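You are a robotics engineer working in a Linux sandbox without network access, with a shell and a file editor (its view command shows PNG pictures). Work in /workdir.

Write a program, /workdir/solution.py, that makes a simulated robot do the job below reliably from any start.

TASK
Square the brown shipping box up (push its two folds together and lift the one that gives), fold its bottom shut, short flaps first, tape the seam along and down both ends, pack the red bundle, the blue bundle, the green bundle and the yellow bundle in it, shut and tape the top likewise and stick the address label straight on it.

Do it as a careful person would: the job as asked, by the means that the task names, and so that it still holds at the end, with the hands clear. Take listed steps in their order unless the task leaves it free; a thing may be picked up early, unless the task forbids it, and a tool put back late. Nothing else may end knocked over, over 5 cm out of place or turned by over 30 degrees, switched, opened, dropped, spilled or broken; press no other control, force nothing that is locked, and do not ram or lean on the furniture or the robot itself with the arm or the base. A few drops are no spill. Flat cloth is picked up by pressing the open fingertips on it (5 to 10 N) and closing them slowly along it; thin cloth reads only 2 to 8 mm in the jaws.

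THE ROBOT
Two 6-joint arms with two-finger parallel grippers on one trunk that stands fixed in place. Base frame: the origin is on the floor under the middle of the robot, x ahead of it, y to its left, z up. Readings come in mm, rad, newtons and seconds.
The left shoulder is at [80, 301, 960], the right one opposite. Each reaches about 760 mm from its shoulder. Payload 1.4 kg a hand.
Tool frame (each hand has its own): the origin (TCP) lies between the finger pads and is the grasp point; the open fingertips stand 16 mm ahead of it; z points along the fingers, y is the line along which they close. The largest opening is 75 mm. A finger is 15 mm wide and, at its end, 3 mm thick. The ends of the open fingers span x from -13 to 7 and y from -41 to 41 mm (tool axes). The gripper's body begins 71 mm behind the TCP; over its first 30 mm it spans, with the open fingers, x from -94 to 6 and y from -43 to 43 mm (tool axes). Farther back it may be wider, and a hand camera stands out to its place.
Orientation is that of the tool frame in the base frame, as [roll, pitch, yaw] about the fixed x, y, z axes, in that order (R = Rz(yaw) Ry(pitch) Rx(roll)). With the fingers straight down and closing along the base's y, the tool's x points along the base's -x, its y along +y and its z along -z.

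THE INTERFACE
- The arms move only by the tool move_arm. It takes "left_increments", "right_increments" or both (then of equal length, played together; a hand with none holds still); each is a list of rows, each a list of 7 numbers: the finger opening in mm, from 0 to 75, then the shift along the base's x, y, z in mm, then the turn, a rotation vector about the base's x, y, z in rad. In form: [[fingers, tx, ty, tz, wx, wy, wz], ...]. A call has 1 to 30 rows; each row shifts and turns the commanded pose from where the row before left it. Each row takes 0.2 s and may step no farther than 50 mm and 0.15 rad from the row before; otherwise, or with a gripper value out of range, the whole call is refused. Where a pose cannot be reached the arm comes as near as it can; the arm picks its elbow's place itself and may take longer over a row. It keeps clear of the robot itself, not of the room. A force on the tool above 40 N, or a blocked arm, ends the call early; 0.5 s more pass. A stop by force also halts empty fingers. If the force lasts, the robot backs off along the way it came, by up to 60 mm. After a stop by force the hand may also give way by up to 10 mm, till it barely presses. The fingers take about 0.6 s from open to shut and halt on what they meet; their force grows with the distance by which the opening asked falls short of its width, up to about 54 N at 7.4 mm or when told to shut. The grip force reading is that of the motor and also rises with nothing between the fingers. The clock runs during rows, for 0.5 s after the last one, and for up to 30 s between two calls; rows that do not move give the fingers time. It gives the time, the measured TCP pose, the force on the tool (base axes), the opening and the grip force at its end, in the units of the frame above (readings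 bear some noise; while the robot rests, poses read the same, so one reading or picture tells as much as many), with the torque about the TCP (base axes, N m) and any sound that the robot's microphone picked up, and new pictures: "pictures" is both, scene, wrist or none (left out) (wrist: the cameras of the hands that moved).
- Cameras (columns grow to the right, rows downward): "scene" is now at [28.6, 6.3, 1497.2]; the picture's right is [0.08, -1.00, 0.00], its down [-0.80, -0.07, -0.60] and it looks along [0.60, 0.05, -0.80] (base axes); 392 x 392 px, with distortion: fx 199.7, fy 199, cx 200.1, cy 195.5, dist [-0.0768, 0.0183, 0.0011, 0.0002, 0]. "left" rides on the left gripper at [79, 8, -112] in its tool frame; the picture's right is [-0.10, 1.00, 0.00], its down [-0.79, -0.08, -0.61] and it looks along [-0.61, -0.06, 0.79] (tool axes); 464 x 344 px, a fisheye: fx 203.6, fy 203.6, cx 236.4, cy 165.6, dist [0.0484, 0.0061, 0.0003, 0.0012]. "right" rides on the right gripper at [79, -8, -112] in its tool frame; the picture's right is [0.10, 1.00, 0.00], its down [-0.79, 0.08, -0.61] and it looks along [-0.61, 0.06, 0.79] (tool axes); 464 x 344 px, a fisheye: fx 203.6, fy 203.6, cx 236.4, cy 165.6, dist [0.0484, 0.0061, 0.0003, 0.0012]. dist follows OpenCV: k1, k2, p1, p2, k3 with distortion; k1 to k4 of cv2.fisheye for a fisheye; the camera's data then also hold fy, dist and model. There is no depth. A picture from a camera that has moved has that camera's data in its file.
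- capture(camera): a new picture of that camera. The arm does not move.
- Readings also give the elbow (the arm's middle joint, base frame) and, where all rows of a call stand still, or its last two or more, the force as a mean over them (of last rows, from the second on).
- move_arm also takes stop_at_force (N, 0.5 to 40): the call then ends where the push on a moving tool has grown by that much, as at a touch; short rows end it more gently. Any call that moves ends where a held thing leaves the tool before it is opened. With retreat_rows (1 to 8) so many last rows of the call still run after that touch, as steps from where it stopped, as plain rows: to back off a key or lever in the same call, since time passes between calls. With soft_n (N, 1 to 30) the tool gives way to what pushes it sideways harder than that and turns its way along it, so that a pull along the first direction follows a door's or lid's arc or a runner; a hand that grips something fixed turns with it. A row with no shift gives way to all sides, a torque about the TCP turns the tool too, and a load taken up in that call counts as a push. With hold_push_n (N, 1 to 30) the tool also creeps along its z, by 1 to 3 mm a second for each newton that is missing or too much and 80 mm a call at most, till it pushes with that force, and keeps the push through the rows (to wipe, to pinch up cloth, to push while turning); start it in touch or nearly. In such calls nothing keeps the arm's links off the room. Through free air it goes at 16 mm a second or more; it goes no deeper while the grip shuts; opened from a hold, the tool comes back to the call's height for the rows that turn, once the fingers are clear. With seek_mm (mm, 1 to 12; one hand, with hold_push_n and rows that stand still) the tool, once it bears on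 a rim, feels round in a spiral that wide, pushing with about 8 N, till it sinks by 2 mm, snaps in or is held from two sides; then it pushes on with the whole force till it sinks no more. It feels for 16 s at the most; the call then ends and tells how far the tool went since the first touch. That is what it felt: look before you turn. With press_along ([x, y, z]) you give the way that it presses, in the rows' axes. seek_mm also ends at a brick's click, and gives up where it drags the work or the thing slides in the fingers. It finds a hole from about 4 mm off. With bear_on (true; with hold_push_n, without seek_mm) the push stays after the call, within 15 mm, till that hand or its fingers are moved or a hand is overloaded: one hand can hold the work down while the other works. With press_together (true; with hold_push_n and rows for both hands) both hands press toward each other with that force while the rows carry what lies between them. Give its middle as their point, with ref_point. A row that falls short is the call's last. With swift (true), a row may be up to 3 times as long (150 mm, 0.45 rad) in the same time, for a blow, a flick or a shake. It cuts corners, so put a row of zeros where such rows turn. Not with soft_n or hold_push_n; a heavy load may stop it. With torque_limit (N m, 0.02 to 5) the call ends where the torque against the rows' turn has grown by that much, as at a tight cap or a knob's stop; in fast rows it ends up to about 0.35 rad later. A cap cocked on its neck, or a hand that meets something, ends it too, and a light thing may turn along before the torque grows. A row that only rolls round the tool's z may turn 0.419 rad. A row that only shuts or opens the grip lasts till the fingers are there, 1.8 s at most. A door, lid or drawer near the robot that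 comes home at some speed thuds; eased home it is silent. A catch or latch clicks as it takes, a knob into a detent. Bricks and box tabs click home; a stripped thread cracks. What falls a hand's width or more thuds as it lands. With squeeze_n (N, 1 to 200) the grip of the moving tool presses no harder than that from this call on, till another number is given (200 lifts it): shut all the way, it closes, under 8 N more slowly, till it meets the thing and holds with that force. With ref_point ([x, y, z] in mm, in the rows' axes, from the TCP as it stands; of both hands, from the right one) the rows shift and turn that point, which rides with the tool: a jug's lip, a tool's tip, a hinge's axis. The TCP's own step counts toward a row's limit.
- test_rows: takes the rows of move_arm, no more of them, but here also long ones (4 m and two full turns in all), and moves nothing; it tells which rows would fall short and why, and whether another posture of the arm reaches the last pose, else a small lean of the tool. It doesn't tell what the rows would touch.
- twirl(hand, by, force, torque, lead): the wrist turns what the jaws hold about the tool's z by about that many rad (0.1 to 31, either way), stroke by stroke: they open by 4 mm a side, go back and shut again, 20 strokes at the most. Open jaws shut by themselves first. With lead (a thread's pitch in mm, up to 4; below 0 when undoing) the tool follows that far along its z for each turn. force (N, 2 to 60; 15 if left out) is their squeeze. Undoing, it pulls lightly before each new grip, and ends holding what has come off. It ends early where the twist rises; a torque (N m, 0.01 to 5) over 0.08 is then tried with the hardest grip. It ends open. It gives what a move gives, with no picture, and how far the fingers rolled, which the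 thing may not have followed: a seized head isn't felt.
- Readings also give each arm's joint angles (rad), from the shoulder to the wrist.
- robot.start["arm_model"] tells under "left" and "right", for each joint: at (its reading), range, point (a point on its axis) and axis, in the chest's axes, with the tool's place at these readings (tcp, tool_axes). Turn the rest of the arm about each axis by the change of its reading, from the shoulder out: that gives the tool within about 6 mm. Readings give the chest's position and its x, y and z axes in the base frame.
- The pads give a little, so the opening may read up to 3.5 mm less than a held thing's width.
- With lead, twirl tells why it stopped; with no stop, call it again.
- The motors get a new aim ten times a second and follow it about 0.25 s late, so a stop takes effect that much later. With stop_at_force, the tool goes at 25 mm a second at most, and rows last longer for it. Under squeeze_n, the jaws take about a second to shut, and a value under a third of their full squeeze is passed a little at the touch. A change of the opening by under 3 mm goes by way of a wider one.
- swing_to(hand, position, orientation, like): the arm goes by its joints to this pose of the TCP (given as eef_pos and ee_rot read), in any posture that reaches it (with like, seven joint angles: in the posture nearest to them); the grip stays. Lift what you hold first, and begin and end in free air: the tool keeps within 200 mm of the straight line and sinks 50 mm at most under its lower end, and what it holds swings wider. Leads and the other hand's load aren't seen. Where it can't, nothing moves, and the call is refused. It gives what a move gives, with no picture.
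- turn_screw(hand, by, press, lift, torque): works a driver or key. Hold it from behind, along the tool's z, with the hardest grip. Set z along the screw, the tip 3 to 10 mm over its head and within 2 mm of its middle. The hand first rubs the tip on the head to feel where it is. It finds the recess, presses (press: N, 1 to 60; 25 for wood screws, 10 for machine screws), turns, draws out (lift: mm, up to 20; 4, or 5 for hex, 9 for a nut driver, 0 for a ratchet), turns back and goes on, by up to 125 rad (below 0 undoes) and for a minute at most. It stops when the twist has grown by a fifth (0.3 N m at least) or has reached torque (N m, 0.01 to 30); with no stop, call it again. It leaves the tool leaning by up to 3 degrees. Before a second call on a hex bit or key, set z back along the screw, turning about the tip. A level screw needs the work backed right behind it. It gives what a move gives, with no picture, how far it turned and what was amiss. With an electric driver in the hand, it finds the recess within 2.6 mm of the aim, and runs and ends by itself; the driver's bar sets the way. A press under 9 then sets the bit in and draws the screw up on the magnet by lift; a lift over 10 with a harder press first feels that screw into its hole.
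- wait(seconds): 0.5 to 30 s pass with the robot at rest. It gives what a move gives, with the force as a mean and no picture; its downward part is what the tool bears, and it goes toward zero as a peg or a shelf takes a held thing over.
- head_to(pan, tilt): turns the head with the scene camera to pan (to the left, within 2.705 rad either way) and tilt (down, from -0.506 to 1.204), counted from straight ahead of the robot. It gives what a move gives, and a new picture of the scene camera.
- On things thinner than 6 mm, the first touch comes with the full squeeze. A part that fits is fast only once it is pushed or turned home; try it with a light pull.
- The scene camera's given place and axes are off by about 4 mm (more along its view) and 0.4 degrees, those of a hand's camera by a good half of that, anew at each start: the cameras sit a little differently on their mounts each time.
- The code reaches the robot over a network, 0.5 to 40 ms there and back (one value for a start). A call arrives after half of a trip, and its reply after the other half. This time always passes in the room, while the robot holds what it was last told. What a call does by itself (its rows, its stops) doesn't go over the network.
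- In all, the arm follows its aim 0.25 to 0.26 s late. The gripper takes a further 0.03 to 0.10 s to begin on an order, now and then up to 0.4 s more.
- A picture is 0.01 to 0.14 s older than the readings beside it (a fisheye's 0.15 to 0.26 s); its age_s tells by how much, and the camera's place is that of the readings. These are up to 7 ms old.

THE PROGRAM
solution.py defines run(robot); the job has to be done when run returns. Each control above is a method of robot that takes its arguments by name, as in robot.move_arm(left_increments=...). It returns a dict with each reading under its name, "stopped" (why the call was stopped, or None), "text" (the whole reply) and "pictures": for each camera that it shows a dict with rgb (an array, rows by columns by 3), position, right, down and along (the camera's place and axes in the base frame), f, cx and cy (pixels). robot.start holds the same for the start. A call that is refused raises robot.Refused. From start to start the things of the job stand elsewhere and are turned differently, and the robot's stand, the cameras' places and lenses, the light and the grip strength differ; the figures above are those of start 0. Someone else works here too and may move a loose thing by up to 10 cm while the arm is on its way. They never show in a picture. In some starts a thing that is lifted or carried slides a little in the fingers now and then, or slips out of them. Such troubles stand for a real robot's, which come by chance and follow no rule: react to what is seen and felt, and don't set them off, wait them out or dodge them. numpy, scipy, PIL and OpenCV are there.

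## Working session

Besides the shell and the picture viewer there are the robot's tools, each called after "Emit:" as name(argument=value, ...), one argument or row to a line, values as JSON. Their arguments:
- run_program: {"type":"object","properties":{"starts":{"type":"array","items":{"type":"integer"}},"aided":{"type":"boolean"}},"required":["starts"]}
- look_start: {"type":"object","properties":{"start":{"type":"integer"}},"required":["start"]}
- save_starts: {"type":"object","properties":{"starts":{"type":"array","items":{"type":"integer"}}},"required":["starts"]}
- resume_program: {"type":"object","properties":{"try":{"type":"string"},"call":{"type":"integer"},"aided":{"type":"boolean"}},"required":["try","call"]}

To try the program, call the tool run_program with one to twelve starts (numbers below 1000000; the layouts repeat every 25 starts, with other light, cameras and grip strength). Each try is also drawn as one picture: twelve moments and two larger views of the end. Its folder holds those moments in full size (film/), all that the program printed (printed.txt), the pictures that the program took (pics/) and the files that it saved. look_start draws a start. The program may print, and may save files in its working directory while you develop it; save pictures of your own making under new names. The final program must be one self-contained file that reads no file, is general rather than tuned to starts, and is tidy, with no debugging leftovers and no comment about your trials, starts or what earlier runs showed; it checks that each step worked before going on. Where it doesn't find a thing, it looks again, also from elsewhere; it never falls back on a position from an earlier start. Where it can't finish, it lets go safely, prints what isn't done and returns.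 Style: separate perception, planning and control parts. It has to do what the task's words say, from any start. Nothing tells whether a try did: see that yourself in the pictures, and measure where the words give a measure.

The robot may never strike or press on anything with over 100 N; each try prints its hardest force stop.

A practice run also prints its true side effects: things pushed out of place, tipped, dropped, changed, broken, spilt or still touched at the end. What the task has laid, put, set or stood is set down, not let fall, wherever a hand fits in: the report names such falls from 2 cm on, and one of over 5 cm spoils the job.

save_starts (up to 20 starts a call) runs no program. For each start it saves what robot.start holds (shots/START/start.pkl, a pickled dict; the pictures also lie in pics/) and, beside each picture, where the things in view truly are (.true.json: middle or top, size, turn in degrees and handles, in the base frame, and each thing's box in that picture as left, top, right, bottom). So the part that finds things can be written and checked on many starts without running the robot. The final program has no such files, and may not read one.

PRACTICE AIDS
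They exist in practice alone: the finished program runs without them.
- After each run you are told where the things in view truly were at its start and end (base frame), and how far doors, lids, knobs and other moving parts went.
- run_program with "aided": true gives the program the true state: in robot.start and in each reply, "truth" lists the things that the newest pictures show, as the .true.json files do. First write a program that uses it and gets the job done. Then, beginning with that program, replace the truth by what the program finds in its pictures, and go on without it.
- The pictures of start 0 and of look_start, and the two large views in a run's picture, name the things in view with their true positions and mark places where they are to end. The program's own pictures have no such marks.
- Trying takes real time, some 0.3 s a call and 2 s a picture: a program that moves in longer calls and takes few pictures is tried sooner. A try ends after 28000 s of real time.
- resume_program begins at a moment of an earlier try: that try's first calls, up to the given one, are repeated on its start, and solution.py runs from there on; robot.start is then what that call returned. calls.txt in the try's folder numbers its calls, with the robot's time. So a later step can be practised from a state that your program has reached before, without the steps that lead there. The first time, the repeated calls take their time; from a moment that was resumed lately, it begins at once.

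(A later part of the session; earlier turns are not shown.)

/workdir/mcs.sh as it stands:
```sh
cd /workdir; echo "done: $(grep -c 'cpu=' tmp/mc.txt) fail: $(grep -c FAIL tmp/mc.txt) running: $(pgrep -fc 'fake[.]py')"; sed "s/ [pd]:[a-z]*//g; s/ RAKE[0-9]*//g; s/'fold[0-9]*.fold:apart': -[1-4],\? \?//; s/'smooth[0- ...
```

Emit:
run_program(
  starts=[51,60,61,62,63,64,75,76,77,78],
  aided=true,
)

```text
start 51: the program ran to its end; ended at 799 s after 493 calls; force stops 0; side effects: none; picture: runs/063_start51/film.png
truly, at the start (base frame, mm): red bundle middle [452.0, 400.0, 757.0], turned 2.0 degrees; brown shipping box inside top [454.0, 226.0, 828.0], turned -91.0 degrees; blue bundle middle [502.0, 543.0, 757.0], turned 126.0 degrees; green bundle middle [739.0, 366.0, 757.0], turned -144.0 degrees; yellow bundle middle [625.0, 480.0, 757.0], turned 85.0 degrees; address label middle [511.0, -349.0, 815.0], turned -108.0 degrees; brown shipping box back bottom flap middle [402.0, 57.0, 752.0], turned to 0.0 degrees (shut 90.0, open 0.0); brown shipping box left bottom flap middle [409.0, 262.0, 749.0], turned to 0.0 degrees (shut 90.0, open 0.0); brown shipping box front bottom flap middle [404.0, 227.0, 742.0], turned to 0.0 degrees (shut 90.0, open 0.0); brown shipping box back wall middle [496.0, 55.0, 752.0], turned to 178.0 degrees (shut 90.0, open 0.0); brown shipping box left wall middle [499.0, 260.0, 749.0], turned to 2.0 degrees (shut 90.0, open 0.0); brown shipping box back top flap middle [590.0, 54.0, 752.0], turned to 0.0 degrees (shut 90.0, open 0.0); brown shipping box left top flap middle [589.0, 259.0, 749.0], turned to 0.0 degrees (shut 90.0, open 0.0); blue tape gun middle [565.0, -145.0, 769.0], turned -6.0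 degrees
truly, at the end (base frame, mm): brown shipping box middle [427.0, -3.0, 792.0], turned 153.0 degrees; red bundle middle [523.0, 97.0, 764.0], turned -24.0 degrees; brown shipping box inside top [467.0, 75.0, 748.0], turned 153.0 degrees; blue bundle middle [492.0, 31.0, 764.0], turned 155.0 degrees; green bundle middle [739.0, 366.0, 757.0], turned -144.0 degrees; yellow bundle middle [625.0, 480.0, 757.0], turned 85.0 degrees; address label middle [511.0, -349.0, 815.0], turned -108.0 degrees
truly, parts that move: brown shipping box back bottom flap turns from 90 (shut) to 0 (open) degrees: 0 at the start, 0 to 90.3 on the way, 90 at the end; brown shipping box left bottom flap turns from 90 (shut) to 0 (open) degrees: 0 at the start, 0 to 154.5 on the way, 89.8 at the end; brown shipping box front bottom flap turns from 90 (shut) to 0 (open) degrees: 0 at the start, 0 to 90.3 on the way, 90 at the end; brown shipping box back wall turns from 90 (shut) to 0 (open) degrees: 178 at the start, 45 to 178 on the way, 92.3 at the end; brown shipping box left wall turns from 90 (shut) to 0 (open) degrees: 2 at the start, 2 to 135 on the way, 87.7 at the end; brown shipping box back top flap turns from 90 (shut) to 0 (open) degrees: 0 at the start, 0 to 2.5 on the way, 0.5 at the end; brown shipping box left top flap turns from 90 (shut) to 0 (open) degrees: 0 at the start, 0 to 0.9 on the way, 0.3 at the end; brown shipping box front top flap turns from 90 (shut) to 0 (open) degrees: 0 at the start, -0.9 to 0.8 on the way, -0.2 at the end

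start 60: the program ran to its end; ended at 326 s after 217 calls; force stops 0; side effects: none; picture: runs/063_start60/film.png
truly, at the start (base frame, mm): red bundle middle [490.0, 344.0, 757.0], turned -180.0 degrees; brown shipping box inside top [417.0, 156.0, 828.0], turned -91.0 degrees; blue bundle middle [501.0, 522.0, 757.0], turned 48.0 degrees; green bundle middle [676.0, 424.0, 757.0], turned -177.0 degrees; yellow bundle middle [659.0, 504.0, 757.0], turned 171.0 degrees; address label middle [416.0, -378.0, 815.0], turned -126.0 degrees; brown shipping box back bottom flap middle [365.0, -13.0, 752.0], turned to 0.0 degrees (shut 90.0, open 0.0); brown shipping box left bottom flap middle [372.0, 192.0, 749.0], turned to 0.0 degrees (shut 90.0, open 0.0); brown shipping box back wall middle [459.0, -14.0, 752.0], turned to 178.0 degrees (shut 90.0, open 0.0); brown shipping box front bottom flap middle [367.0, 157.0, 742.0], turned to 0.0 degrees (shut 90.0, open 0.0); brown shipping box left wall middle [462.0, 191.0, 749.0], turned to 2.0 degrees (shut 90.0, open 0.0); brown shipping box back top flap middle [553.0, -15.0, 752.0], turned to 0.0 degrees (shut 90.0, open 0.0); brown shipping box left top flap middle [552.0, 190.0, 749.0], turned to 0.0 degrees (shut 90.0, open 0.0); brown shipping box front top flap middle [555.0, 155.0, 742.0], turned to 0.0 degrees (shut 90.0, open 0.0); blue tape gun middle [538.0, -222.0, 769.0], turned -1.0 degrees
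truly, at the end (base frame, mm): brown shipping box middle [398.0, -61.0, 876.0], turned -27.0 degrees; red bundle middle [354.0, 428.0, 757.0], turned 174.0 degrees; blue bundle middle [501.0, 522.0, 757.0], turned 48.0 degrees; green bundle middle [676.0, 424.0, 757.0], turned -177.0 degrees; yellow bundle middle [659.0, 504.0, 757.0], turned 171.0 degrees; address label middle [416.0, -378.0, 815.0], turned -126.0 degrees; label feeder middle [437.0, -394.0, 777.0], turned -126.0 degrees; blue tape gun middle [559.0, -519.0, 769.0], turned 59.0 degrees
truly, parts that move: brown shipping box back bottom flap turns from 90 (shut) to 0 (open) degrees: 0 at the start, -0.2 to 90.3 on the way, 52.9 at the end; brown shipping box left bottom flap turns from 90 (shut) to 0 (open) degrees: 0 at the start, 0 to 153.5 on the way, 90.4 at the end; brown shipping box back wall turns from 90 (shut) to 0 (open) degrees: 178 at the start, 45 to 178 on the way, 92.3 at the end; brown shipping box front bottom flap turns from 90 (shut) to 0 (open) degrees: 0 at the start, 0 to 90.3 on the way, 51.8 at the end; brown shipping box left wall turns from 90 (shut) to 0 (open) degrees: 2 at the start, 2 to 135 on the way, 87.7 at the end; brown shipping box back top flap turns from 90 (shut) to 0 (open) degrees: 0 at the start, 0 to 2 on the way, 1.2 at the end; brown shipping box left top flap turns from 90 (shut) to 0 (open) degrees: 0 at the start, 0 to 2 on the way, 1.1 at the end; brown shipping box front top flap turns from 90 (shut) to 0 (open) degrees: 0 at the start, -0.6 to 0.7 on the way, 0.4 at the end

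start 61: the program ran to its end; ended at 1124 s after 677 calls; force stops 0; side effects: none; picture: runs/063_start61/film.png
truly, at the start (base frame, mm): red bundle middle [451.0, 224.0, 757.0], turned -163.0 degrees; brown shipping box inside top [415.0, 10.0, 828.0], turned -90.0 degrees; blue bundle middle [369.0, 366.0, 757.0], turned 157.0 degrees; green bundle middle [608.0, 211.0, 757.0], turned -112.0 degrees; yellow bundle middle [552.0, 377.0, 757.0], turned 79.0 degrees; address label middle [435.0, -520.0, 815.0], turned -90.0 degrees; brown shipping box left bottom flap middle [370.0, 45.0, 749.0], turned to 0.0 degrees (shut 90.0, open 0.0); brown shipping box left wall middle [460.0, 45.0, 749.0], turned to 2.0 degrees (shut 90.0, open 0.0); brown shipping box front bottom flap middle [366.0, 10.0, 742.0], turned to 0.0 degrees (shut 90.0, open 0.0); label feeder middle [461.0, -520.0, 777.0], turned -90.0 degrees; blue tape gun middle [474.0, -376.0, 769.0], turned 2.0 degrees; brown shipping box left top flap middle [550.0, 45.0, 749.0], turned to 0.0 degrees (shut 90.0, open 0.0); brown shipping box back bottom flap middle [366.0, -160.0, 752.0], turned to 0.0 degrees (shut 90.0, open 0.0); brown shipping box back wall middle [460.0, -160.0, 752.0], turned to 178.0 degrees (shut 90.0, open 0.0); brown shipping box back top flap middle [554.0, -160.0, 752.0], turned to 0.0 degrees (shut 90.0, open 0.0)
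truly, at the end (base frame, mm): brown shipping box middle [437.0, 12.0, 792.0], turned -180.0 degrees; address label middle [440.0, 58.0, 845.0], turned -91.0 degrees; label feeder middle [461.0, -520.0, 777.0], turned -90.0 degrees; blue tape gun middle [478.0, -353.0, 769.0], turned 1.0 degrees
truly, parts that move: brown shipping box left bottom flap turns from 90 (shut) to 0 (open) degrees: 0 at the start, 0 to 151.6 on the way, 89.7 at the end; brown shipping box left wall turns from 90 (shut) to 0 (open) degrees: 2 at the start, 2 to 135 on the way, 87.8 at the end; brown shipping box front bottom flap turns from 90 (shut) to 0 (open) degrees: 0 at the start, -5.3 to 90.3 on the way, 90 at the end; brown shipping box left top flap turns from 90 (shut) to 0 (open) degrees: 0 at the start, -2.8 to 105.2 on the way, 89.7 at the end; brown shipping box back bottom flap turns from 90 (shut) to 0 (open) degrees: 0 at the start, 0 to 90.3 on the way, 90 at the end; brown shipping box back wall turns from 90 (shut) to 0 (open) degrees: 178 at the start, 45 to 178 on the way, 92.2 at the end; brown shipping box back top flap turns from 90 (shut) to 0 (open) degrees: 0 at the start, -9.6 to 90.3 on the way, 90 at the end; brown shipping box front top flap turns from 90 (shut) to 0 (open) degrees: 0 at the start, -2.8 to 90.3 on the way, 89.7 at the end

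start 62: the program ran to its end; ended at 1104 s after 686 calls; force stops 0; side effects: none; picture: runs/063_start62/film.png
truly, at the start (base frame, mm): brown shipping box middle [434.0, 64.0, 742.0], turned -64.0 degrees; red bundle middle [368.0, 257.0, 757.0], turned -5.0 degrees; brown shipping box inside top [394.0, 44.0, 828.0], turned -64.0 degrees; blue bundle middle [410.0, 424.0, 757.0], turned -144.0 degrees; green bundle middle [610.0, 252.0, 757.0], turned -4.0 degrees; yellow bundle middle [635.0, 395.0, 757.0], turned 177.0 degrees; address label middle [553.0, -482.0, 815.0], turned -97.0 degrees; brown shipping box front bottom flap middle [349.0, 22.0, 742.0], turned to 0.0 degrees (shut 90.0, open 0.0); brown shipping box left bottom flap middle [337.0, 56.0, 749.0], turned to 0.0 degrees (shut 90.0, open 0.0); brown shipping box left wall middle [418.0, 95.0, 749.0], turned to 2.0 degrees (shut 90.0, open 0.0); brown shipping box left top flap middle [499.0, 135.0, 749.0], turned to 0.0 degrees (shut 90.0, open 0.0); brown shipping box back bottom flap middle [424.0, -130.0, 752.0], turned to 0.0 degrees (shut 90.0, open 0.0); brown shipping box front top flap middle [518.0, 105.0, 742.0], turned to 0.0 degrees (shut 90.0, open 0.0); brown shipping box back wall middle [508.0, -89.0, 752.0], turned to 178.0 degrees (shut 90.0, open 0.0); brown shipping box back top flap middle [593.0, -48.0, 752.0], turned to 0.0 degrees (shut 90.0, open 0.0)
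truly, at the end (base frame, mm): brown shipping box middle [443.0, 8.0, 792.0], turned 179.0 degrees; address label middle [446.0, 56.0, 845.0], turned -91.0 degrees; label feeder middle [579.0, -485.0, 777.0], turned -97.0 degrees
truly, parts that move: brown shipping box front bottom flap turns from 90 (shut) to 0 (open) degrees: 0 at the start, -1.5 to 90.3 on the way, 90 at the end; brown shipping box left bottom flap turns from 90 (shut) to 0 (open) degrees: 0 at the start, 0 to 154.2 on the way, 89.7 at the end; brown shipping box left wall turns from 90 (shut) to 0 (open) degrees: 2 at the start, 2 to 135 on the way, 87.8 at the end; brown shipping box left top flap turns from 90 (shut) to 0 (open) degrees: 0 at the start, -3.2 to 105.2 on the way, 89.7 at the end; brown shipping box back bottom flap turns from 90 (shut) to 0 (open) degrees: 0 at the start, 0 to 90.3 on the way, 90 at the end; brown shipping box front top flap turns from 90 (shut) to 0 (open) degrees: 0 at the start, -0.5 to 90.3 on the way, 89.8 at the end; brown shipping box back wall turns from 90 (shut) to 0 (open) degrees: 178 at the start, 45 to 178 on the way, 92.2 at the end; brown shipping box back top flap turns from 90 (shut) to 0 (open) degrees: 0 at the start, -10 to 90.3 on the way, 90 at the end

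start 63: the program ran to its end; ended at 1044 s after 642 calls; force stops 0; side effects: none; picture: runs/063_start63/film.png
truly, at the start (base frame, mm): red bundle middle [352.0, 441.0, 757.0], turned -106.0 degrees; brown shipping box inside top [433.0, 191.0, 828.0], turned -86.0 degrees; blue bundle middle [434.0, 594.0, 757.0], turned 23.0 degrees; green bundle middle [673.0, 406.0, 757.0], turned -27.0 degrees; yellow bundle middle [629.0, 528.0, 757.0], turned 4.0 degrees; address label middle [398.0, -340.0, 815.0], turned -84.0 degrees; brown shipping box back bottom flap middle [397.0, 17.0, 752.0], turned to 0.0 degrees (shut 90.0, open 0.0); brown shipping box back wall middle [490.0, 24.0, 752.0], turned to 178.0 degrees (shut 90.0, open 0.0); brown shipping box left bottom flap middle [385.0, 222.0, 749.0], turned to 0.0 degrees (shut 90.0, open 0.0); brown shipping box front bottom flap middle [384.0, 187.0, 742.0], turned to 0.0 degrees (shut 90.0, open 0.0); blue tape gun middle [462.0, -167.0, 769.0], turned -6.0 degrees; brown shipping box left wall middle [475.0, 229.0, 749.0], turned to 2.0 degrees (shut 90.0, open 0.0); brown shipping box back top flap middle [584.0, 31.0, 752.0], turned to 0.0 degrees (shut 90.0, open 0.0); label feeder middle [424.0, -337.0, 777.0], turned -84.0 degrees; brown shipping box left top flap middle [565.0, 236.0, 749.0], turned to 0.0 degrees (shut 90.0, open 0.0)
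truly, at the end (base frame, mm): brown shipping box middle [446.0, 8.0, 792.0], turned -180.0 degrees; address label middle [444.0, 56.0, 846.0], turned -90.0 degrees; label feeder middle [424.0, -337.0, 777.0], turned -84.0 degrees
truly, parts that move: brown shipping box back bottom flap turns from 90 (shut) to 0 (open) degrees: 0 at the start, -1.4 to 90.3 on the way, 90 at the end; brown shipping box back wall turns from 90 (shut) to 0 (open) degrees: 178 at the start, 45 to 178 on the way, 92.2 at the end; brown shipping box left bottom flap turns from 90 (shut) to 0 (open) degrees: 0 at the start, -0.2 to 154.6 on the way, 89.7 at the end; brown shipping box front bottom flap turns from 90 (shut) to 0 (open) degrees: 0 at the start, -1.5 to 90.3 on the way, 90 at the end; brown shipping box left wall turns from 90 (shut) to 0 (open) degrees: 2 at the start, 2 to 135 on the way, 87.8 at the end; brown shipping box back top flap turns from 90 (shut) to 0 (open) degrees: 0 at the start, -9.8 to 90.3 on the way, 90 at the end; brown shipping box left top flap turns from 90 (shut) to 0 (open) degrees: 0 at the start, -0.7 to 105.2 on the way, 89.7 at the end; brown shipping box front top flap turns from 90 (shut) to 0 (open) degrees: 0 at the start, -0.6 to 90.3 on the way, 89.7 at the end

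start 64: the program ran to its end; ended at 1036 s after 633 calls; force stops 0; side effects: none; picture: runs/063_start64/film.png
truly, at the start (base frame, mm): red bundle middle [392.0, 443.0, 757.0], turned -12.0 degrees; brown shipping box inside top [471.0, 186.0, 828.0], turned -73.0 degrees; blue bundle middle [421.0, 597.0, 757.0], turned 101.0 degrees; green bundle middle [558.0, 465.0, 757.0], turned 7.0 degrees; yellow bundle middle [558.0, 618.0, 757.0], turned 168.0 degrees; address label middle [535.0, -362.0, 815.0], turned -70.0 degrees; brown shipping box back bottom flap middle [473.0, 9.0, 752.0], turned to 0.0 degrees (shut 90.0, open 0.0); brown shipping box front bottom flap middle [424.0, 172.0, 742.0], turned to 0.0 degrees (shut 90.0, open 0.0); brown shipping box left bottom flap middle [417.0, 206.0, 749.0], turned to 0.0 degrees (shut 90.0, open 0.0); brown shipping box back wall middle [563.0, 36.0, 752.0], turned to 178.0 degrees (shut 90.0, open 0.0); blue tape gun middle [523.0, -163.0, 769.0], turned 5.0 degrees; brown shipping box left wall middle [503.0, 233.0, 749.0], turned to 2.0 degrees (shut 90.0, open 0.0); brown shipping box back top flap middle [653.0, 64.0, 752.0], turned to 0.0 degrees (shut 90.0, open 0.0)
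truly, at the end (base frame, mm): brown shipping box middle [440.0, 7.0, 792.0], turned 179.0 degrees; address label middle [443.0, 55.0, 845.0], turned -91.0 degrees
truly, parts that move: brown shipping box back bottom flap turns from 90 (shut) to 0 (open) degrees: 0 at the start, -0.2 to 90.3 on the way, 90 at the end; brown shipping box front bottom flap turns from 90 (shut) to 0 (open) degrees: 0 at the start, 0 to 90.3 on the way, 90 at the end; brown shipping box left bottom flap turns from 90 (shut) to 0 (open) degrees: 0 at the start, 0 to 156 on the way, 89.7 at the end; brown shipping box back wall turns from 90 (shut) to 0 (open) degrees: 178 at the start, 45 to 178 on the way, 92.2 at the end; brown shipping box left wall turns from 90 (shut) to 0 (open) degrees: 2 at the start, 2 to 135 on the way, 87.8 at the end; brown shipping box back top flap turns from 90 (shut) to 0 (open) degrees: 0 at the start, -10.6 to 90.3 on the way, 90 at the end; brown shipping box left top flap turns from 90 (shut) to 0 (open) degrees: 0 at the start, -2.6 to 105.2 on the way, 89.7 at the end; brown shipping box front top flap turns from 90 (shut) to 0 (open) degrees: 0 at the start, -0.6 to 90.3 on the way, 89.8 at the end

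start 75: the program ran to its end; ended at 1096 s after 673 calls; force stops 0; side effects: none; picture: runs/063_start75/film.png
truly, at the start (base frame, mm): red bundle middle [515.0, 282.0, 757.0], turned -23.0 degrees; brown shipping box inside top [465.0, 60.0, 828.0], turned -90.0 degrees; blue bundle middle [388.0, 471.0, 757.0], turned 88.0 degrees; green bundle middle [700.0, 240.0, 757.0], turned 84.0 degrees; yellow bundle middle [550.0, 419.0, 757.0], turned -30.0 degrees; address label middle [569.0, -488.0, 815.0], turned -80.0 degrees; brown shipping box back bottom flap middle [416.0, -110.0, 752.0], turned to 0.0 degrees (shut 90.0, open 0.0); brown shipping box front bottom flap middle [416.0, 60.0, 742.0], turned to 0.0 degrees (shut 90.0, open 0.0); brown shipping box left bottom flap middle [420.0, 95.0, 749.0], turned to 0.0 degrees (shut 90.0, open 0.0); brown shipping box back wall middle [510.0, -110.0, 752.0], turned to 178.0 degrees (shut 90.0, open 0.0); brown shipping box left wall middle [510.0, 95.0, 749.0], turned to 2.0 degrees (shut 90.0, open 0.0); brown shipping box back top flap middle [604.0, -110.0, 752.0], turned to 0.0 degrees (shut 90.0, open 0.0); brown shipping box left top flap middle [600.0, 95.0, 749.0], turned to 0.0 degrees (shut 90.0, open 0.0); blue tape gun middle [536.0, -290.0, 769.0], turned -5.0 degrees
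truly, at the end (base frame, mm): brown shipping box middle [439.0, 6.0, 792.0], turned 179.0 degrees; address label middle [440.0, 53.0, 846.0], turned -94.0 degrees
truly, parts that move: brown shipping box back bottom flap turns from 90 (shut) to 0 (open) degrees: 0 at the start, 0 to 90.3 on the way, 90 at the end; brown shipping box front bottom flap turns from 90 (shut) to 0 (open) degrees: 0 at the start, 0 to 90.3 on the way, 90 at the end; brown shipping box left bottom flap turns from 90 (shut) to 0 (open) degrees: 0 at the start, 0 to 151.8 on the way, 89.7 at the end; brown shipping box back wall turns from 90 (shut) to 0 (open) degrees: 178 at the start, 45 to 178 on the way, 92.2 at the end; brown shipping box left wall turns from 90 (shut) to 0 (open) degrees: 2 at the start, 2 to 135 on the way, 87.8 at the end; brown shipping box back top flap turns from 90 (shut) to 0 (open) degrees: 0 at the start, -10.3 to 90.3 on the way, 90 at the end; brown shipping box left top flap turns from 90 (shut) to 0 (open) degrees: 0 at the start, -2.3 to 105.2 on the way, 89.7 at the end; brown shipping box front top flap turns from 90 (shut) to 0 (open) degrees: 0 at the start, -1.1 to 90.3 on the way, 89.8 at the end

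start 76: the program ran to its end; ended at 1037 s after 636 calls; force stops 0; side effects: none; picture: runs/063_start76/film.png
truly, at the start (base frame, mm): red bundle middle [452.0, 400.0, 757.0], turned 2.0 degrees; brown shipping box inside top [454.0, 226.0, 828.0], turned -91.0 degrees; blue bundle middle [502.0, 543.0, 757.0], turned 126.0 degrees; green bundle middle [739.0, 366.0, 757.0], turned -144.0 degrees; yellow bundle middle [625.0, 480.0, 757.0], turned 85.0 degrees; address label middle [511.0, -349.0, 815.0], turned -108.0 degrees; brown shipping box back bottom flap middle [402.0, 57.0, 752.0], turned to 0.0 degrees (shut 90.0, open 0.0); brown shipping box back wall middle [496.0, 55.0, 752.0], turned to 178.0 degrees (shut 90.0, open 0.0); brown shipping box front bottom flap middle [404.0, 227.0, 742.0], turned to 0.0 degrees (shut 90.0, open 0.0); brown shipping box left bottom flap middle [409.0, 262.0, 749.0], turned to 0.0 degrees (shut 90.0, open 0.0); brown shipping box left wall middle [499.0, 260.0, 749.0], turned to 2.0 degrees (shut 90.0, open 0.0); brown shipping box back top flap middle [590.0, 54.0, 752.0], turned to 0.0 degrees (shut 90.0, open 0.0); blue tape gun middle [565.0, -145.0, 769.0], turned -6.0 degrees; brown shipping box left top flap middle [589.0, 259.0, 749.0], turned to 0.0 degrees (shut 90.0, open 0.0)
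truly, at the end (base frame, mm): brown shipping box middle [477.0, 5.0, 792.0], turned 180.0 degrees; address label middle [474.0, 51.0, 845.0], turned -92.0 degrees
truly, parts that move: brown shipping box back bottom flap turns from 90 (shut) to 0 (open) degrees: 0 at the start, 0 to 90.3 on the way, 90 at the end; brown shipping box back wall turns from 90 (shut) to 0 (open) degrees: 178 at the start, 45 to 178 on the way, 92.2 at the end; brown shipping box front bottom flap turns from 90 (shut) to 0 (open) degrees: 0 at the start, 0 to 90.3 on the way, 90 at the end; brown shipping box left bottom flap turns from 90 (shut) to 0 (open) degrees: 0 at the start, 0 to 151.6 on the way, 89.7 at the end; brown shipping box left wall turns from 90 (shut) to 0 (open) degrees: 2 at the start, 2 to 135 on the way, 87.8 at the end; brown shipping box back top flap turns from 90 (shut) to 0 (open) degrees: 0 at the start, -10.5 to 90.3 on the way, 90 at the end; brown shipping box left top flap turns from 90 (shut) to 0 (open) degrees: 0 at the start, 0 to 105.2 on the way, 89.7 at the end; brown shipping box front top flap turns from 90 (shut) to 0 (open) degrees: 0 at the start, -1.6 to 90.3 on the way, 89.9 at the end

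start 77: the program ran to its end; ended at 266 s after 143 calls; force stops 0; side effects: ct gun on the floor; picture: runs/063_start77/film.png
truly, at the start (base frame, mm): red bundle middle [523.0, 386.0, 757.0], turned -17.0 degrees; brown shipping box inside top [391.0, 93.0, 828.0], turned -97.0 degrees; blue bundle middle [322.0, 364.0, 757.0], turned 124.0 degrees; green bundle middle [534.0, 267.0, 757.0], turned 179.0 degrees; yellow bundle middle [424.0, 489.0, 757.0], turned 170.0 degrees; address label middle [500.0, -427.0, 815.0], turned -103.0 degrees; brown shipping box back bottom flap middle [322.0, -70.0, 752.0], turned to 0.0 degrees (shut 90.0, open 0.0); brown shipping box front bottom flap middle [342.0, 98.0, 742.0], turned to 0.0 degrees (shut 90.0, open 0.0); brown shipping box back wall middle [416.0, -81.0, 752.0], turned to 178.0 degrees (shut 90.0, open 0.0); brown shipping box left bottom flap middle [350.0, 133.0, 749.0], turned to 0.0 degrees (shut 90.0, open 0.0); brown shipping box left wall middle [439.0, 123.0, 749.0], turned to 2.0 degrees (shut 90.0, open 0.0); brown shipping box back top flap middle [509.0, -92.0, 752.0], turned to 0.0 degrees (shut 90.0, open 0.0); brown shipping box front top flap middle [528.0, 77.0, 742.0], turned to 0.0 degrees (shut 90.0, open 0.0); brown shipping box left top flap middle [528.0, 112.0, 749.0], turned to 0.0 degrees (shut 90.0, open 0.0); blue tape gun middle [436.0, -279.0, 769.0], turned -1.0 degrees
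truly, at the end (base frame, mm): brown shipping box middle [447.0, 172.0, 742.0], turned -88.0 degrees; red bundle middle [523.0, 386.0, 757.0], turned -17.0 degrees; brown shipping box inside top [402.0, 170.0, 828.0], turned -88.0 degrees; blue bundle middle [464.0, 581.0, 757.0], turned -175.0 degrees; green bundle middle [352.0, 403.0, 757.0], turned -159.0 degrees; yellow bundle middle [424.0, 489.0, 757.0], turned 170.0 degrees; address label middle [494.0, -437.0, 815.0], turned -96.0 degrees; brown shipping box left bottom flap middle [355.0, 220.0, 793.0], turned to 0.0 degrees (shut 90.0, open 0.0); brown shipping box left wall middle [445.0, 223.0, 793.0], turned to 34.5 degrees (shut 90.0, open 0.0); brown shipping box right bottom flap middle [363.0, -22.0, 790.0], turned to -0.0 degrees (shut 90.0, open 0.0); brown shipping box left top flap middle [535.0, 225.0, 793.0], turned to 1.0 degrees (shut 90.0, open 0.0); label feeder middle [520.0, -440.0, 777.0], turned -96.0 degrees; brown shipping box front bottom flap middle [353.0, 169.0, 742.0], turned to 0.3 degrees (shut 90.0, open 0.0); brown shipping box back bottom flap middle [358.0, 29.0, 842.0], turned to 0.0 degrees (shut 90.0, open 0.0); brown shipping box back wall middle [451.0, 32.0, 842.0], turned to 145.5 degrees (shut 90.0, open 0.0); brown shipping box front top flap middle [541.0, 175.0, 742.0], turned to 0.6 degrees (shut 90.0, open 0.0)
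truly, parts that move: brown shipping box back bottom flap turns from 90 (shut) to 0 (open) degrees: 0 at the start, 0 to 0 on the way, 0 at the end; brown shipping box front bottom flap turns from 90 (shut) to 0 (open) degrees: 0 at the start, 0 to 0.3 on the way, 0.3 at the end; brown shipping box back wall turns from 90 (shut) to 0 (open) degrees: 178 at the start, 78.5 to 178 on the way, 145.5 at the end; brown shipping box left bottom flap turns from 90 (shut) to 0 (open) degrees: 0 at the start, 0 to 0 on the way, 0 at the end; brown shipping box left wall turns from 90 (shut) to 0 (open) degrees: 2 at the start, 2 to 101.5 on the way, 34.5 at the end; brown shipping box back top flap turns from 90 (shut) to 0 (open) degrees: 0 at the start, 0 to 0 on the way, 0 at the end; brown shipping box front top flap turns from 90 (shut) to 0 (open) degrees: 0 at the start, 0 to 0.6 on the way, 0.6 at the end; brown shipping box left top flap turns from 90 (shut) to 0 (open) degrees: 0 at the start, 0 to 2 on the way, 1 at the end

start 78: the program ran to its end; ended at 1146 s after 701 calls; force stops 0; side effects: none; picture: runs/063_start78/film.png
truly, at the start (base frame, mm): red bundle middle [430.0, 460.0, 757.0], turned -5.0 degrees; brown shipping box inside top [406.0, 252.0, 828.0], turned -81.0 degrees; blue bundle middle [467.0, 596.0, 757.0], turned -151.0 degrees; green bundle middle [678.0, 374.0, 757.0], turned -30.0 degrees; yellow bundle middle [655.0, 596.0, 757.0], turned 137.0 degrees; address label middle [406.0, -342.0, 815.0], turned -115.0 degrees; brown shipping box back bottom flap middle [384.0, 77.0, 752.0], turned to 0.0 degrees (shut 90.0, open 0.0); brown shipping box back wall middle [477.0, 92.0, 752.0], turned to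 178.0 degrees (shut 90.0, open 0.0); brown shipping box front bottom flap middle [357.0, 244.0, 742.0], turned to 0.0 degrees (shut 90.0, open 0.0); brown shipping box left bottom flap middle [355.0, 280.0, 749.0], turned to 0.0 degrees (shut 90.0, open 0.0); blue tape gun middle [524.0, -123.0, 769.0], turned 8.0 degrees; brown shipping box back top flap middle [569.0, 107.0, 752.0], turned to 0.0 degrees (shut 90.0, open 0.0); brown shipping box left wall middle [444.0, 294.0, 749.0], turned to 2.0 degrees (shut 90.0, open 0.0); label feeder middle [429.0, -353.0, 777.0], turned -115.0 degrees; brown shipping box left top flap middle [533.0, 308.0, 749.0], turned to 0.0 degrees (shut 90.0, open 0.0)
truly, at the end (base frame, mm): brown shipping box middle [438.0, 9.0, 792.0], turned 180.0 degrees; address label middle [433.0, 50.0, 845.0], turned -93.0 degrees; label feeder middle [429.0, -353.0, 777.0], turned -115.0 degrees
truly, parts that move: brown shipping box back bottom flap turns from 90 (shut) to 0 (open) degrees: 0 at the start, -1.1 to 90.3 on the way, 90 at the end; brown shipping box back wall turns from 90 (shut) to 0 (open) degrees: 178 at the start, 45 to 178 on the way, 92.2 at the end; brown shipping box front bottom flap turns from 90 (shut) to 0 (open) degrees: 0 at the start, -1.6 to 90.3 on the way, 90 at the end; brown shipping box left bottom flap turns from 90 (shut) to 0 (open) degrees: 0 at the start, 0 to 146.1 on the way, 89.7 at the end; brown shipping box back top flap turns from 90 (shut) to 0 (open) degrees: 0 at the start, -9.8 to 90.3 on the way, 89.9 at the end; brown shipping box left wall turns from 90 (shut) to 0 (open) degrees: 2 at the start, 2 to 135 on the way, 87.8 at the end; brown shipping box left top flap turns from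 90 (shut) to 0 (open) degrees: 0 at the start, 0 to 105.2 on the way, 89.7 at the end; brown shipping box front top flap turns from 90 (shut) to 0 (open) degrees: 0 at the start, -4.5 to 90.3 on the way, 89.8 at the end
```

```bash
cd /workdir; for s in 51 60 77; do echo "=== $s"; cut -c1-200 runs/063_start$s/printed.txt | tail -45; done; sh mcs.sh | grep -v "robot stopped" | tail -40
```

```text
=== 51
=== 60
=== 77
done: 24 fail: 5 running: 3
Trying again: the blue bundle isn't to be seen.
Trying again: the blue bundle isn't to be seen.
9/0 FAIL 8 packing the blue bundle: the blue bundle isn't to be seen @locate72<approach77<pick105<take_bundle420<pack403<attempt18 box[425.  90.] -25 AFTER pack404>lower_bundle436 {'lay_ready390.reach:lred': 0} t=574 cpu=66
11/0 ok {'let_go33.let_go:apart': -4} t=985 cpu=107
Trying again: the left arm can't reach [360. 447. 901.].
Trying again: the left arm can't reach [360. 447. 901.].
Trying again: the left arm can't reach [360. 447. 901.].
120/0 FAIL 2 squaring the box up: the left arm can't reach [360. 447. 901.] @overbend99<square76<attempt18 box[440.  62.] 0 AFTER let_go41>park44  t=149 cpu=10
Trying again: the blue bundle isn't to be seen.
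Trying again: the blue bundle isn't to be seen.
121/0 FAIL 8 packing the blue bundle: the blue bundle isn't to be seen @locate72<approach77<pick105<take_bundle420<pack403<attempt18 box[425.  90.] -25 AFTER pack404>lower_bundle436  t=660 cpu=52
Trying again: there is no room or reach to square the box up.
Trying again: there is no room or reach to square the box up.
Trying again: there is no room or reach to square the box up.
123/0 FAIL 1 making room: there is no room or reach to square the box up @make_room55<attempt18 box[381. 112.] -5 AFTER   t=10 cpu=1
124/0 ok {'lay_ready390.reach:lyellow': 0, } t=1119 cpu=70
126/0 ok {'turn_over128.put:lbody': -2, 'turn_over128.release:lbody': -2} t=1068 cpu=112
Trying again: the red bundle isn't to be seen.
Trying again: the red bundle isn't to be seen.
128/0 FAIL 7 packing the red bundle: the red bundle isn't to be seen @locate72<approach77<pick105<take_bundle420<pack403<attempt18 box[425.  90.] -25 AFTER pack404>lower_bundle436 {} t=503 cpu=29
```

```bash
cd /workdir && ls runs/063_start51 | head -20; cat brief.py part.sh; cat exp/harness.py
```

```text
calls.txt
film
film.png
log.pkl
out.txt
pics
printed.txt
solution.py
# brief.py [run] [tail]: step calls, troubles and the last lines of each try
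import sys,glob,re,os
n=sys.argv[1] if len(sys.argv)>1 and sys.argv[1]!='-' else sorted(os.listdir('/workdir/runs'))[-1][:3]; tail=int(sys.argv[2]) if len(sys.argv)>2 else 8
for d in sorted(glob.glob(f'/workdir/runs/{n}*')):
    L=[re.sub(r' +',' ',l.rstrip()).replace('[ ','[').replace(' ]',']') for l in open(d+'/out.txt')]
    print('##',d.split('/')[-1],' '.join(m[1]+'@'+m[2] for l in L for m in [re.match(r'== (\d+).*\[(\d+)\]',l)] if m))
    tb=[m[1] for l in L for m in [re.search(r'File "solution.py", line \d+, in (\S+)',l)] if m][4:]
    i=next((k for k,l in enumerate(L) if l.startswith('Traceback')),None)
    if i is not None: L=L[:i]+['>'.join(tb)]+L[-2:]
    L=[l for l in L if 'heard: rip' not in l and '! stopped' not in l and 'see1' not in l and 'stops so far' not in l]; last=''
    for k,l in enumerate(L):
        m=re.search(r'\[(\d+)\]',l); last=m[0] if m else last
        if k>=len(L)-tail or re.search(r'^Trying|^Not |^Giv|^NOTE|\] ! (?!heard: snap)|tape .*(#\.|\.#)|moved([4-9]\d|\d\d\d)',l): print(('' if m else last)+l[:190])
# part.sh RUN STEP [width]: that step's printed lines
sed -n "/^== $2 /,/^== $(($2+1)) /p" runs/$1/out.txt | grep -v "File\|^    \|stops so far\|heard: rip\|! stopped" | sed 's/  */ /g' | cut -c1-${3:-150}

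# ---- development harness (never part of the final program) ----
import pickle, sys, traceback, base64, time as _time
np.set_printoptions(precision=1, suppress=True, linewidth=170)
class Proxy:
    def __init__(s,robot):
        s._r=robot; s.start=dict(robot.start); s.start.setdefault('arm_model',MODEL); s.Refused=robot.Refused; s.log=[]; s.truth={}; s.n=N0; s.rig=None; s.job=None; s._keep(robot.start,'start',{})
    def _keep(s,r,name,kw):
        s.seen={}
        for t in r.get('truth',[]) or []: s.seen[t['name'].replace('brown shipping box','').strip() or 'box']=t
        s.truth.update(s.seen); s.log.append(dict(r,call=name,kw=kw,n=s.n,real=_time.time()))
    def state(s):
        if s.rig is None: return None
        st={h:{k:v for k,v in a.__dict__.items() if k!='chain'} for h,a in s.rig.arms.items()}; st['head']=s.rig.head_mount; st['scene']=s.rig.scene.__dict__
        if s.job is not None: st['eyes']={k:v for k,v in s.job.eyes.__dict__.items() if k not in('rig','scene')}
        st['job']={k:v for k,v in s.job.__dict__.items() if k not in('rig','left','right','robot','scene','eyes','plan','arms')} if s.job is not None else {}
        return pickle.dumps(_plain(st))
    def mark(s):
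        if 'state' not in s.log[-1]: s.log[-1]['state']=s.state()
    def __getattr__(s,name):
        f=getattr(s._r,name)
        def g(**kw):
            s.mark(); s.n+=1
            r=f(**kw); s._keep(r,name,kw)
            if r.get('stopped'): print(f'  [{s.n}] STOP',r['stopped'])
            for l in r['text'].split('\n'):
                if not l.startswith(('left_','right_','time','chest','head','left joints allow','right joints allow','pictures','truth','camera')) and l.strip() and name!='capture': print(f'  [{s.n}] !',l[:200])
            return r
        return g
def _plain(x):
    if isinstance(x,dict): return {k:_plain(v) for k,v in x.items()}
    if isinstance(x,(list,tuple)): return type(x)(_plain(v) for v in x)
    if type(x).__name__ in globals() and hasattr(x,'__dict__'): return {'__class':type(x).__name__,**_plain(x.__dict__)}
    return x
def _rich(x):
    if isinstance(x,dict):
        d={k:_rich(v) for k,v in x.items() if k!='__class'}
        if '__class' not in x: return d
        c=globals()[x['__class']]; o=c.__new__(c); o.__dict__.update(d); return o
    if isinstance(x,(list,tuple)): return type(x)(_rich(v) for v in x)
    return x
CAL={0:dict(left=([-.49,-.55,.11,1.71,-.85,-5.49],[8.5,-3.8,1.5]),right=([.06,-.25,.41,-.21,.59,2.06],[-1,.6,2.5])),
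     2:dict(left=([-.47,-.08,-.59,-3.37,-.81,-1.26],[-14.7,0,6.9]),right=([.18,-.34,0,-3.26,1.57,-1.94],[-12.7,3.7,6.2])),
     6:dict(left=([.17,-.42,.82,1.95,.43,-.94],[13.6,.2,3.6]),right=([-.17,-.12,-.74,1.98,-.4,-.58],[7.8,2,2.5]))}
def devrig(P,cal=None,job=None):
    g=job.rig if job else Rig(P,Scene()); P.rig=g; P.job=job
    if cal is not None:
        for h,a in g.arms.items(): a.offsets=np.radians(CAL[cal][h][0]); a.shift=vec(*CAL[cal][h][1])
    if STATE:
        st=_rich(pickle.loads(base64.b64decode(STATE)))
        for h,a in g.arms.items(): a.__dict__.update(st[h])
        g.head_mount=st['head']; g.scene.__dict__.update(st.get('scene',{}))
        if job: job.__dict__.update(st['job']); job.eyes.__dict__.update(st.get('eyes',{}))
    return g
def snap(tag='',*cams):
    P=PROXY; seen={}
    for c in cams or ('scene',):
        P.capture(camera=c); P.log[-1]['tag']=tag; seen.update(P.seen)
    out=[]
    for k,t in sorted(seen.items()):
        if 'now' in t: out.append(''.join(w[0] for w in k.replace('back','k').split())+'=%.0f'%t['now'])
        elif k=='box': out.append(f"box{t['centre']} yaw{t['yaw']} tilt{t['tilt']}")
    print(f'[{P.n}] t={P.rig.reply["time"]} {tag}:',' '.join(out))
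def true_blocks(T=None):
    T=T or PROXY.truth; out={'table':Block(pose((650,0,720)),(900,1500,40))}
    for k,t in T.items():
        if 'bundle' in k or k=='label feeder': out[k]=Block(pose(t['centre'],rz(t['yaw'])),t['size'])
        elif 'flap' in k:
            d=unit(np.subtract(t['centre'],t['pivot'])); out[k]=Block(pose(t['centre'],aim(d,t['axis'])),(164 if k[0] in 'lr' else 234,4,86))
        elif 'wall' in k:
            d=unit(np.subtract(t['centre'],t['pivot'])); out[k]=Block(pose(t['centre'],aim(d,t['axis'])),(101,4,170 if k[0] in 'lr' else 240))
        elif k=='blue tape gun' and t['centre'][2]<775:
            G=pose(t['handles'][0],rz(t['yaw'])); out['roll']=Block(G@pose((129,27,0)),(100,100,58)); out['handle']=Block(G,(122,22,32))
    return out
def near(limit=6):
    for h,a in PROXY.rig.arms.items():
        loc=hand_outline(round(a.width)); pts=apply(a.pose,loc)
        o=[f'{k}:{d.min():.0f}@{loc[d.argmin()].round()}' for k,b in true_blocks().items() for d in [b.distance(pts)] if d.min()<limit]
        if o: print('   near',h,*o)
def where(tag=''):
    g=PROXY.rig
    print(f'[{PROXY.n}] {tag}',*[f"| {h[0]} {a.pose[:3,3]} e{a.pose[:3,3]-a.goal[:3,3]} r{rotvec(a.pose[:3,:3]@a.goal[:3,:3].T)*57.3} F{a.force} w{a.width}" for h,a in g.arms.items()])
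_row=Arm.row
def _marked(a,*q,**k): PROXY.mark(); return _row(a,*q,**k)
Arm.row=_marked
def run(robot):
    global PROXY
    P=PROXY=Proxy(robot); old=sys.stdout; sys.stdout=open('out.txt','w',buffering=1); t0=_time.time()
    try: main(P)
    except BaseException: traceback.print_exc(file=sys.stdout)
    finally:
        P.mark(); print('END call',P.n,'real',round(_time.time()-t0),'cpu',round(_time.process_time()))
        for r in P.log:
            r['pictures']={c:dict(p,rgb=cv2.imencode('.jpg',p['rgb'],[1,96,cv2.IMWRITE_JPEG_SAMPLING_FACTOR,cv2.IMWRITE_JPEG_SAMPLING_FACTOR_444])[1]) for c,p in (r.get('pictures') or {}).items()}
        pickle.dump(P.log,open('log.pkl','wb')); sys.stdout=old
def boxpose():
    T=PROXY.truth; f=vec(*T['box']['centre']); k=vec(*T['back wall']['centre'])
    return (f+k)/2, wrap(T['box']['yaw'],180)
ROL=vec(235,-30,0)
def gun(c,s,a,h,th):
    u=-s*math.cos(rad(th))-EZ*math.sin(rad(th)); v=-s*math.sin(rad(th))+EZ*math.cos(rad(th))
    return placed(c+s*a+EZ*h,np.column_stack([u,v,np.cross(u,v)]),ROL)
def gunpose(P):
    t=P.truth['blue tape gun']; print('   gun',{k:t[k] for k in('centre','yaw','tilt','handles','foot_top_z')})
def tell(name):
    t=PROXY.seen.get(name) or dict(PROXY.truth[name],stale=1); print('   ',name,*[f'{k}={t[k]}' for k in('centre','size','yaw','tilt','foot_top_z','stale') if k in t])
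def true_frame(name):
    T=PROXY.seen
    if name+' bundle' in T: t=T[name+' bundle']; return pose(t['centre'],rz(t['yaw']+180))
    if name=='gun' and 'blue tape gun' in T: t=T['blue tape gun']; return placed(t['centre'],rz(t['yaw']),(87,19,0))
    if name=='feeder' and 'address label' in T: t=T['address label']; return pose(t['centre'],rz(t['yaw']+90))
    if name=='box':
        for a,b in(('box','back wall'),('left wall','right wall')):
            if a in T and b in T: return pose((vec(*T[a]['centre'])+T[b]['centre'])/2,rz(PROXY.truth['box']['yaw']))
def angles():
    return ' '.join(''.join(w[0] for w in k.replace('back','k').split()[:2])+'%.0f'%t['now'] for k,t in sorted(PROXY.seen.items()) if 'now' in t and abs(t['now'])>2 and k not in('back wall','right wall'))+(' tilt%d'%PROXY.seen['box']['tilt'] if 'box' in PROXY.seen else '')
_find=Eyes.find
def _found(e,name,views,*a,**k):
    b=e.scene.frame(name) if e.scene.knows(name) else None
    ok=_find(e,name,views,*a,**k); T=true_frame(name); s=''
    if ok:
        A=e.scene.frame(name)
        if b is not None and name!='box' and gap(A,b)[0]<3 and len(views)==1: return ok
        s=f'{A[:2,3].round().astype(int)} {bearing(A[:3,0]):.0f}'+('' if b is None else f' moved{gap(A,b)[0]:.0f}')
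        if T is not None: s+=f' err{np.r_[(A-T)[:2,3],wrap(bearing(A[:3,0])-bearing(T[:3,0]),90 if name=="box" else 360)].round().astype(int)}'
    if VERBOSE or not ok: print(f'[{PROXY.n}] see{len(views)} {name}',s or 'NOT FOUND',angles() if name=='box' else '')
    return ok
Eyes.find=_found; VERBOSE=False
def jobrun(P,first=0,last=99,after=None):
    global VERBOSE
    job=Job(P); devrig(P,job=job)
    for k,(what,step,*args) in enumerate(job.steps()):
        if first<=k<=last:
            VERBOSE=k>0; print(f'== {k} {what} [{P.n}] t={job.rig.reply["time"]:.0f}'); job.attempt(step,*args,tries=TRIES)
            if after: after(job,k)
    return job
TRIES=3
```

```bash
cd /workdir && python3 brief.py 063 0 | cut -c1-260
```

```text
## 063_start51 0@0 1@31 2@89 3@111 4@127 5@179 6@263 7@321 8@379 9@407
[307] tape ######..................
[343]Trying again: the fingers came down on top of the red bundle.
[433]Trying again: the green bundle doesn't stay where it was seen.
[462]Trying again: the green bundle doesn't stay where it was seen.
## 063_start60 0@0 1@30 2@87 3@108 4@124 5@178
[194]Trying again: the robot stopped a move (stopped in row 10 (right hand): the held thing left the tool; the commanded pose is now the measured one).
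[201]Trying again: there is no room or reach to take the tape gun.
## 063_start61 0@0 1@30 2@89 3@111 4@147 5@198 6@276 7@355 8@399 9@426 10@453 11@481 12@540 13@598 14@648
[339] tape #.......................
 [341] ! heard: thud
## 063_start62 0@0 1@30 2@98 3@120 4@154 5@206 6@283 7@343 8@382 9@408 10@435 11@488 12@549 13@604 14@657
[329] tape #######.................
## 063_start63 0@0 1@31 2@69 3@108 4@124 5@176 6@238 7@275 8@318 9@346 10@394 11@443 12@505 13@562 14@613
[81]Trying again: the robot stopped a move (stopped in row 9 (right hand): the arm was blocked; the commanded pose is now the measured one).
[261] tape #######.................
## 063_start64 0@0 1@30 2@83 3@105 4@121 5@173 6@229 7@287 8@328 9@357 10@383 11@436 12@494 13@551 14@602
[275] tape #######.................
## 063_start75 0@0 1@30 2@125 3@147 4@163 5@217 6@277 7@336 8@378 9@403 10@446 11@475 12@532 13@589 14@642
[69]Trying again: the robot stopped a move (stopped in row 4 (left hand): the held thing left the tool; the commanded pose is now the measured one).
[323] tape .#######................
## 063_start76 0@0 1@31 2@88 3@109 4@125 5@177 6@238 7@274 8@314 9@343 10@388 11@436 12@495 13@555 14@605
[260] tape #######.................
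## 063_start77 0@0 1@30 2@114
[47]Trying again: the robot stopped a move (stopped in row 7 (right hand): the arm was blocked; the commanded pose is now the measured one).
 [102] ! heard: thud, thud
[135]Trying again: the box doesn't stay square.
## 063_start78 0@0 1@31 2@69 3@91 4@107 5@160 6@224 7@259 8@300 9@329 10@445 11@492 12@553 13@614 14@671
[247] tape #####...................
[353]Trying again: the green bundle doesn't stay where it was seen.
[382]Trying again: the green bundle doesn't stay where it was seen.
```

```bash
cd /workdir && sh part.sh 063_start51 9 | head -50; echo; sh part.sh 063_start78 9 | head -30; echo; sh part.sh 063_start60 5; echo; sh part.sh 063_start77 1;  sh part.sh 063_start77 2; echo; sh part.sh 063_start63 2
```

```text
== 9 packing the green bundle [407] t=655
[409] see1 box [454 82] -25 moved3 tilt90
[415] see2 green NOT FOUND 
[421] see2 green NOT FOUND 
[427] see2 green NOT FOUND 
[433] see2 green NOT FOUND 
Trying again: the green bundle doesn't stay where it was seen.
[438] see1 box [451 82] -25 moved3 tilt90
[444] see2 green NOT FOUND 
[450] see2 green NOT FOUND 
[456] see2 green NOT FOUND 
[462] see2 green NOT FOUND 
Trying again: the green bundle doesn't stay where it was seen.
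[467] see1 box [453 81] -24 moved2 tilt90
[473] see2 green NOT FOUND 
[479] see2 green NOT FOUND 
[485] see2 green NOT FOUND 
[491] see2 green NOT FOUND 
Traceback (most recent call last):
<run_path>.Trouble: the green bundle doesn't stay where it was seen
END call 493 real 851 cpu 89

== 9 packing the green bundle [329] t=553
[331] see1 box [432 80] -26 moved3 tilt90
[337] see2 green [676 378] 157 moved7 err[-2 4 7] 
[341] see2 green NOT FOUND 
[343] see1 green [676 371] 153 moved6 err[-2 -3 3] 
[347] see2 green NOT FOUND 
[353] see2 green NOT FOUND 
Trying again: the green bundle doesn't stay where it was seen.
[358] see1 box [431 81] -25 moved1 tilt90
[364] see2 green NOT FOUND 
[370] see2 green NOT FOUND 
[376] see2 green NOT FOUND 
[382] see2 green NOT FOUND 
Trying again: the green bundle doesn't stay where it was seen.
[387] see1 box [431 81] -27 moved0 tilt90
[393] see2 green [675 378] 158 moved8 err[-3 4 8] 
[397] see2 green NOT FOUND 
[399] see1 green [677 371] 151 moved7 err[-1 -3 1] 
[403] see2 green [676 377] 155 moved6 err[-2 3 5] 
[418] see1 box [431 81] -27 moved0 err[-2 -4 0] kb90 kt4 lb90 lw88 rb90 tilt90
[419] see1 green NOT FOUND 
[421] see1 green [570 364] 157 moved8 err[ 0 -2 2] 
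[425] see2 green [570 367] 159 moved3 err[0 1 4] 
[433] see1 box [435 83] -27 moved4 err[ 1 -1 0] kb90 kt4 ft-2 lb90 lw88 tilt90
[445] t=718.1 9: kbf=90 ktf=3 kw=92 box[399.0, 7.0, 792.0] yaw151.0 tilt90 ftf=-2 lbf=90 ltf=0 lw=88 rtf=-1 rw=88
== 10 packing the yellow bundle [445] t=718

== 5 taping the bottom [178] t=282
[180] see1 box [439 17] -25 moved1 tilt90
[181] tape ........................
[182] see1 box [437 18] -25 moved3 tilt90
[187] see2 gun [ 453 -579] 37 moved2 err[-9 2 1] 
 [194] STOP stopped in row 10 (right hand): the held thing left the tool; the commanded pose is now the measured one
Trying again: the robot stopped a move (stopped in row 10 (right hand): the held thing left the tool; the commanded pose is now the measured one).
[200] see1 box [438 18] -25 moved1 tilt90
[201] tape ........................
[202] see1 box [437 18] -26 moved1 tilt90
[203] see1 gun [ 521 -601] 60 err[-10 2 1] 
Trying again: there is no room or reach to take the tape gun.
[210] see1 box [438 18] -26 moved1 tilt90
[211] tape ........................
[212] see1 box [438 18] -25 moved1 tilt90
Traceback (most recent call last):
<run_path>.NoRoom: there is no room or reach to take the tape gun
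END call 217 real 374 cpu 50

== 1 making room [30] t=44
[31] see1 box [429 2] -7 moved1 
[38] see2 gun [ 350 -300] -1 moved4 err[ 1 -3 0] 
 [46] STOP stopped in row 17 (right hand): the arm was blocked; the commanded pose is now the measured one
 [47] STOP stopped in row 7 (right hand): the arm was blocked; the commanded pose is now the measured one
Trying again: the robot stopped a move (stopped in row 7 (right hand): the arm was blocked; the commanded pose is now the measured one).
 [52] STOP stopped in row 9 (right hand): the arm was blocked; the commanded pose is now the measured one
 [53] STOP stopped in row 7 (right hand): the arm was blocked; the commanded pose is now the measured one
 [56] STOP stopped in row 8 (right hand): the arm was blocked; the commanded pose is now the measured one
 [57] STOP stopped in row 7 (right hand): the arm was blocked; the commanded pose is now the measured one
 [60] STOP stopped in row 8 (right hand): the arm was blocked; the commanded pose is now the measured one
 [61] STOP stopped in row 7 (right hand): the arm was blocked; the commanded pose is now the measured one
[65] see1 box [430 4] -7 moved2 
[67] see1 gun NOT FOUND 
[72] see2 blue [330 363] -56 moved2 err[ 8 -1 0] 
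[83] see1 gun NOT FOUND 
[83] see1 blue [471 582] 6 moved10 err[7 1 1] 
[88] see2 green [540 268] -1 moved1 err[6 1 0] 
[100] see1 gun NOT FOUND 
[100] see1 green [360 404] 21 moved4 err[8 1 0] 
[101] see1 box [430 3] -7 moved1 tilt0
 [102] ! heard: thud, thud
[103] see1 box [432 5] -7 moved2 err[6 1 0] tilt0
[114] see1 box [442 -18] -1 moved3 err[6 1 0] tilt0
== 2 squaring the box up [114] t=198
== 2 squaring the box up [114] t=198
[115] see1 box [442 -18] -1 moved1 err[6 1 0] tilt0
[117] see1 box [440 -21] -1 moved3 err[ 4 -2 0] tilt0
[128] shear 52 lw50 tilt2
[135] shear 36 lw34 tilt0
Trying again: the box doesn't stay square.
Traceback (most recent call last):
<run_path>.Trouble: the box doesn't stay square

During handling of the above exception, another exception occurred:

Traceback (most recent call last):
Refused: 90.8 is not a number from 0 to 75
END call 143 real 367 cpu 64

== 2 squaring the box up [69] t=104
[70] see1 box [446 31] -0 moved1 
[72] see1 box [446 31] -0 moved0 
 [81] STOP stopped in row 9 (right hand): the arm was blocked; the commanded pose is now the measured one
Trying again: the robot stopped a move (stopped in row 9 (right hand): the arm was blocked; the commanded pose is now the measured one).
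[87] see1 box [440 40] -1 moved11 
[89] see1 box [440 38] -1 moved2 
[100] shear 43 lw42
[107] shear 88 lw89 tilt0
[108] t=170.9 2: kbf=0 ktf=0 kw=91 box[457.0, 136.0, 742.0] yaw-89.0 tilt0 fbf=0 lbf=-0 ltf=1 lw=89 rbf=0
== 3 standing the box bottom up [108] t=171
```

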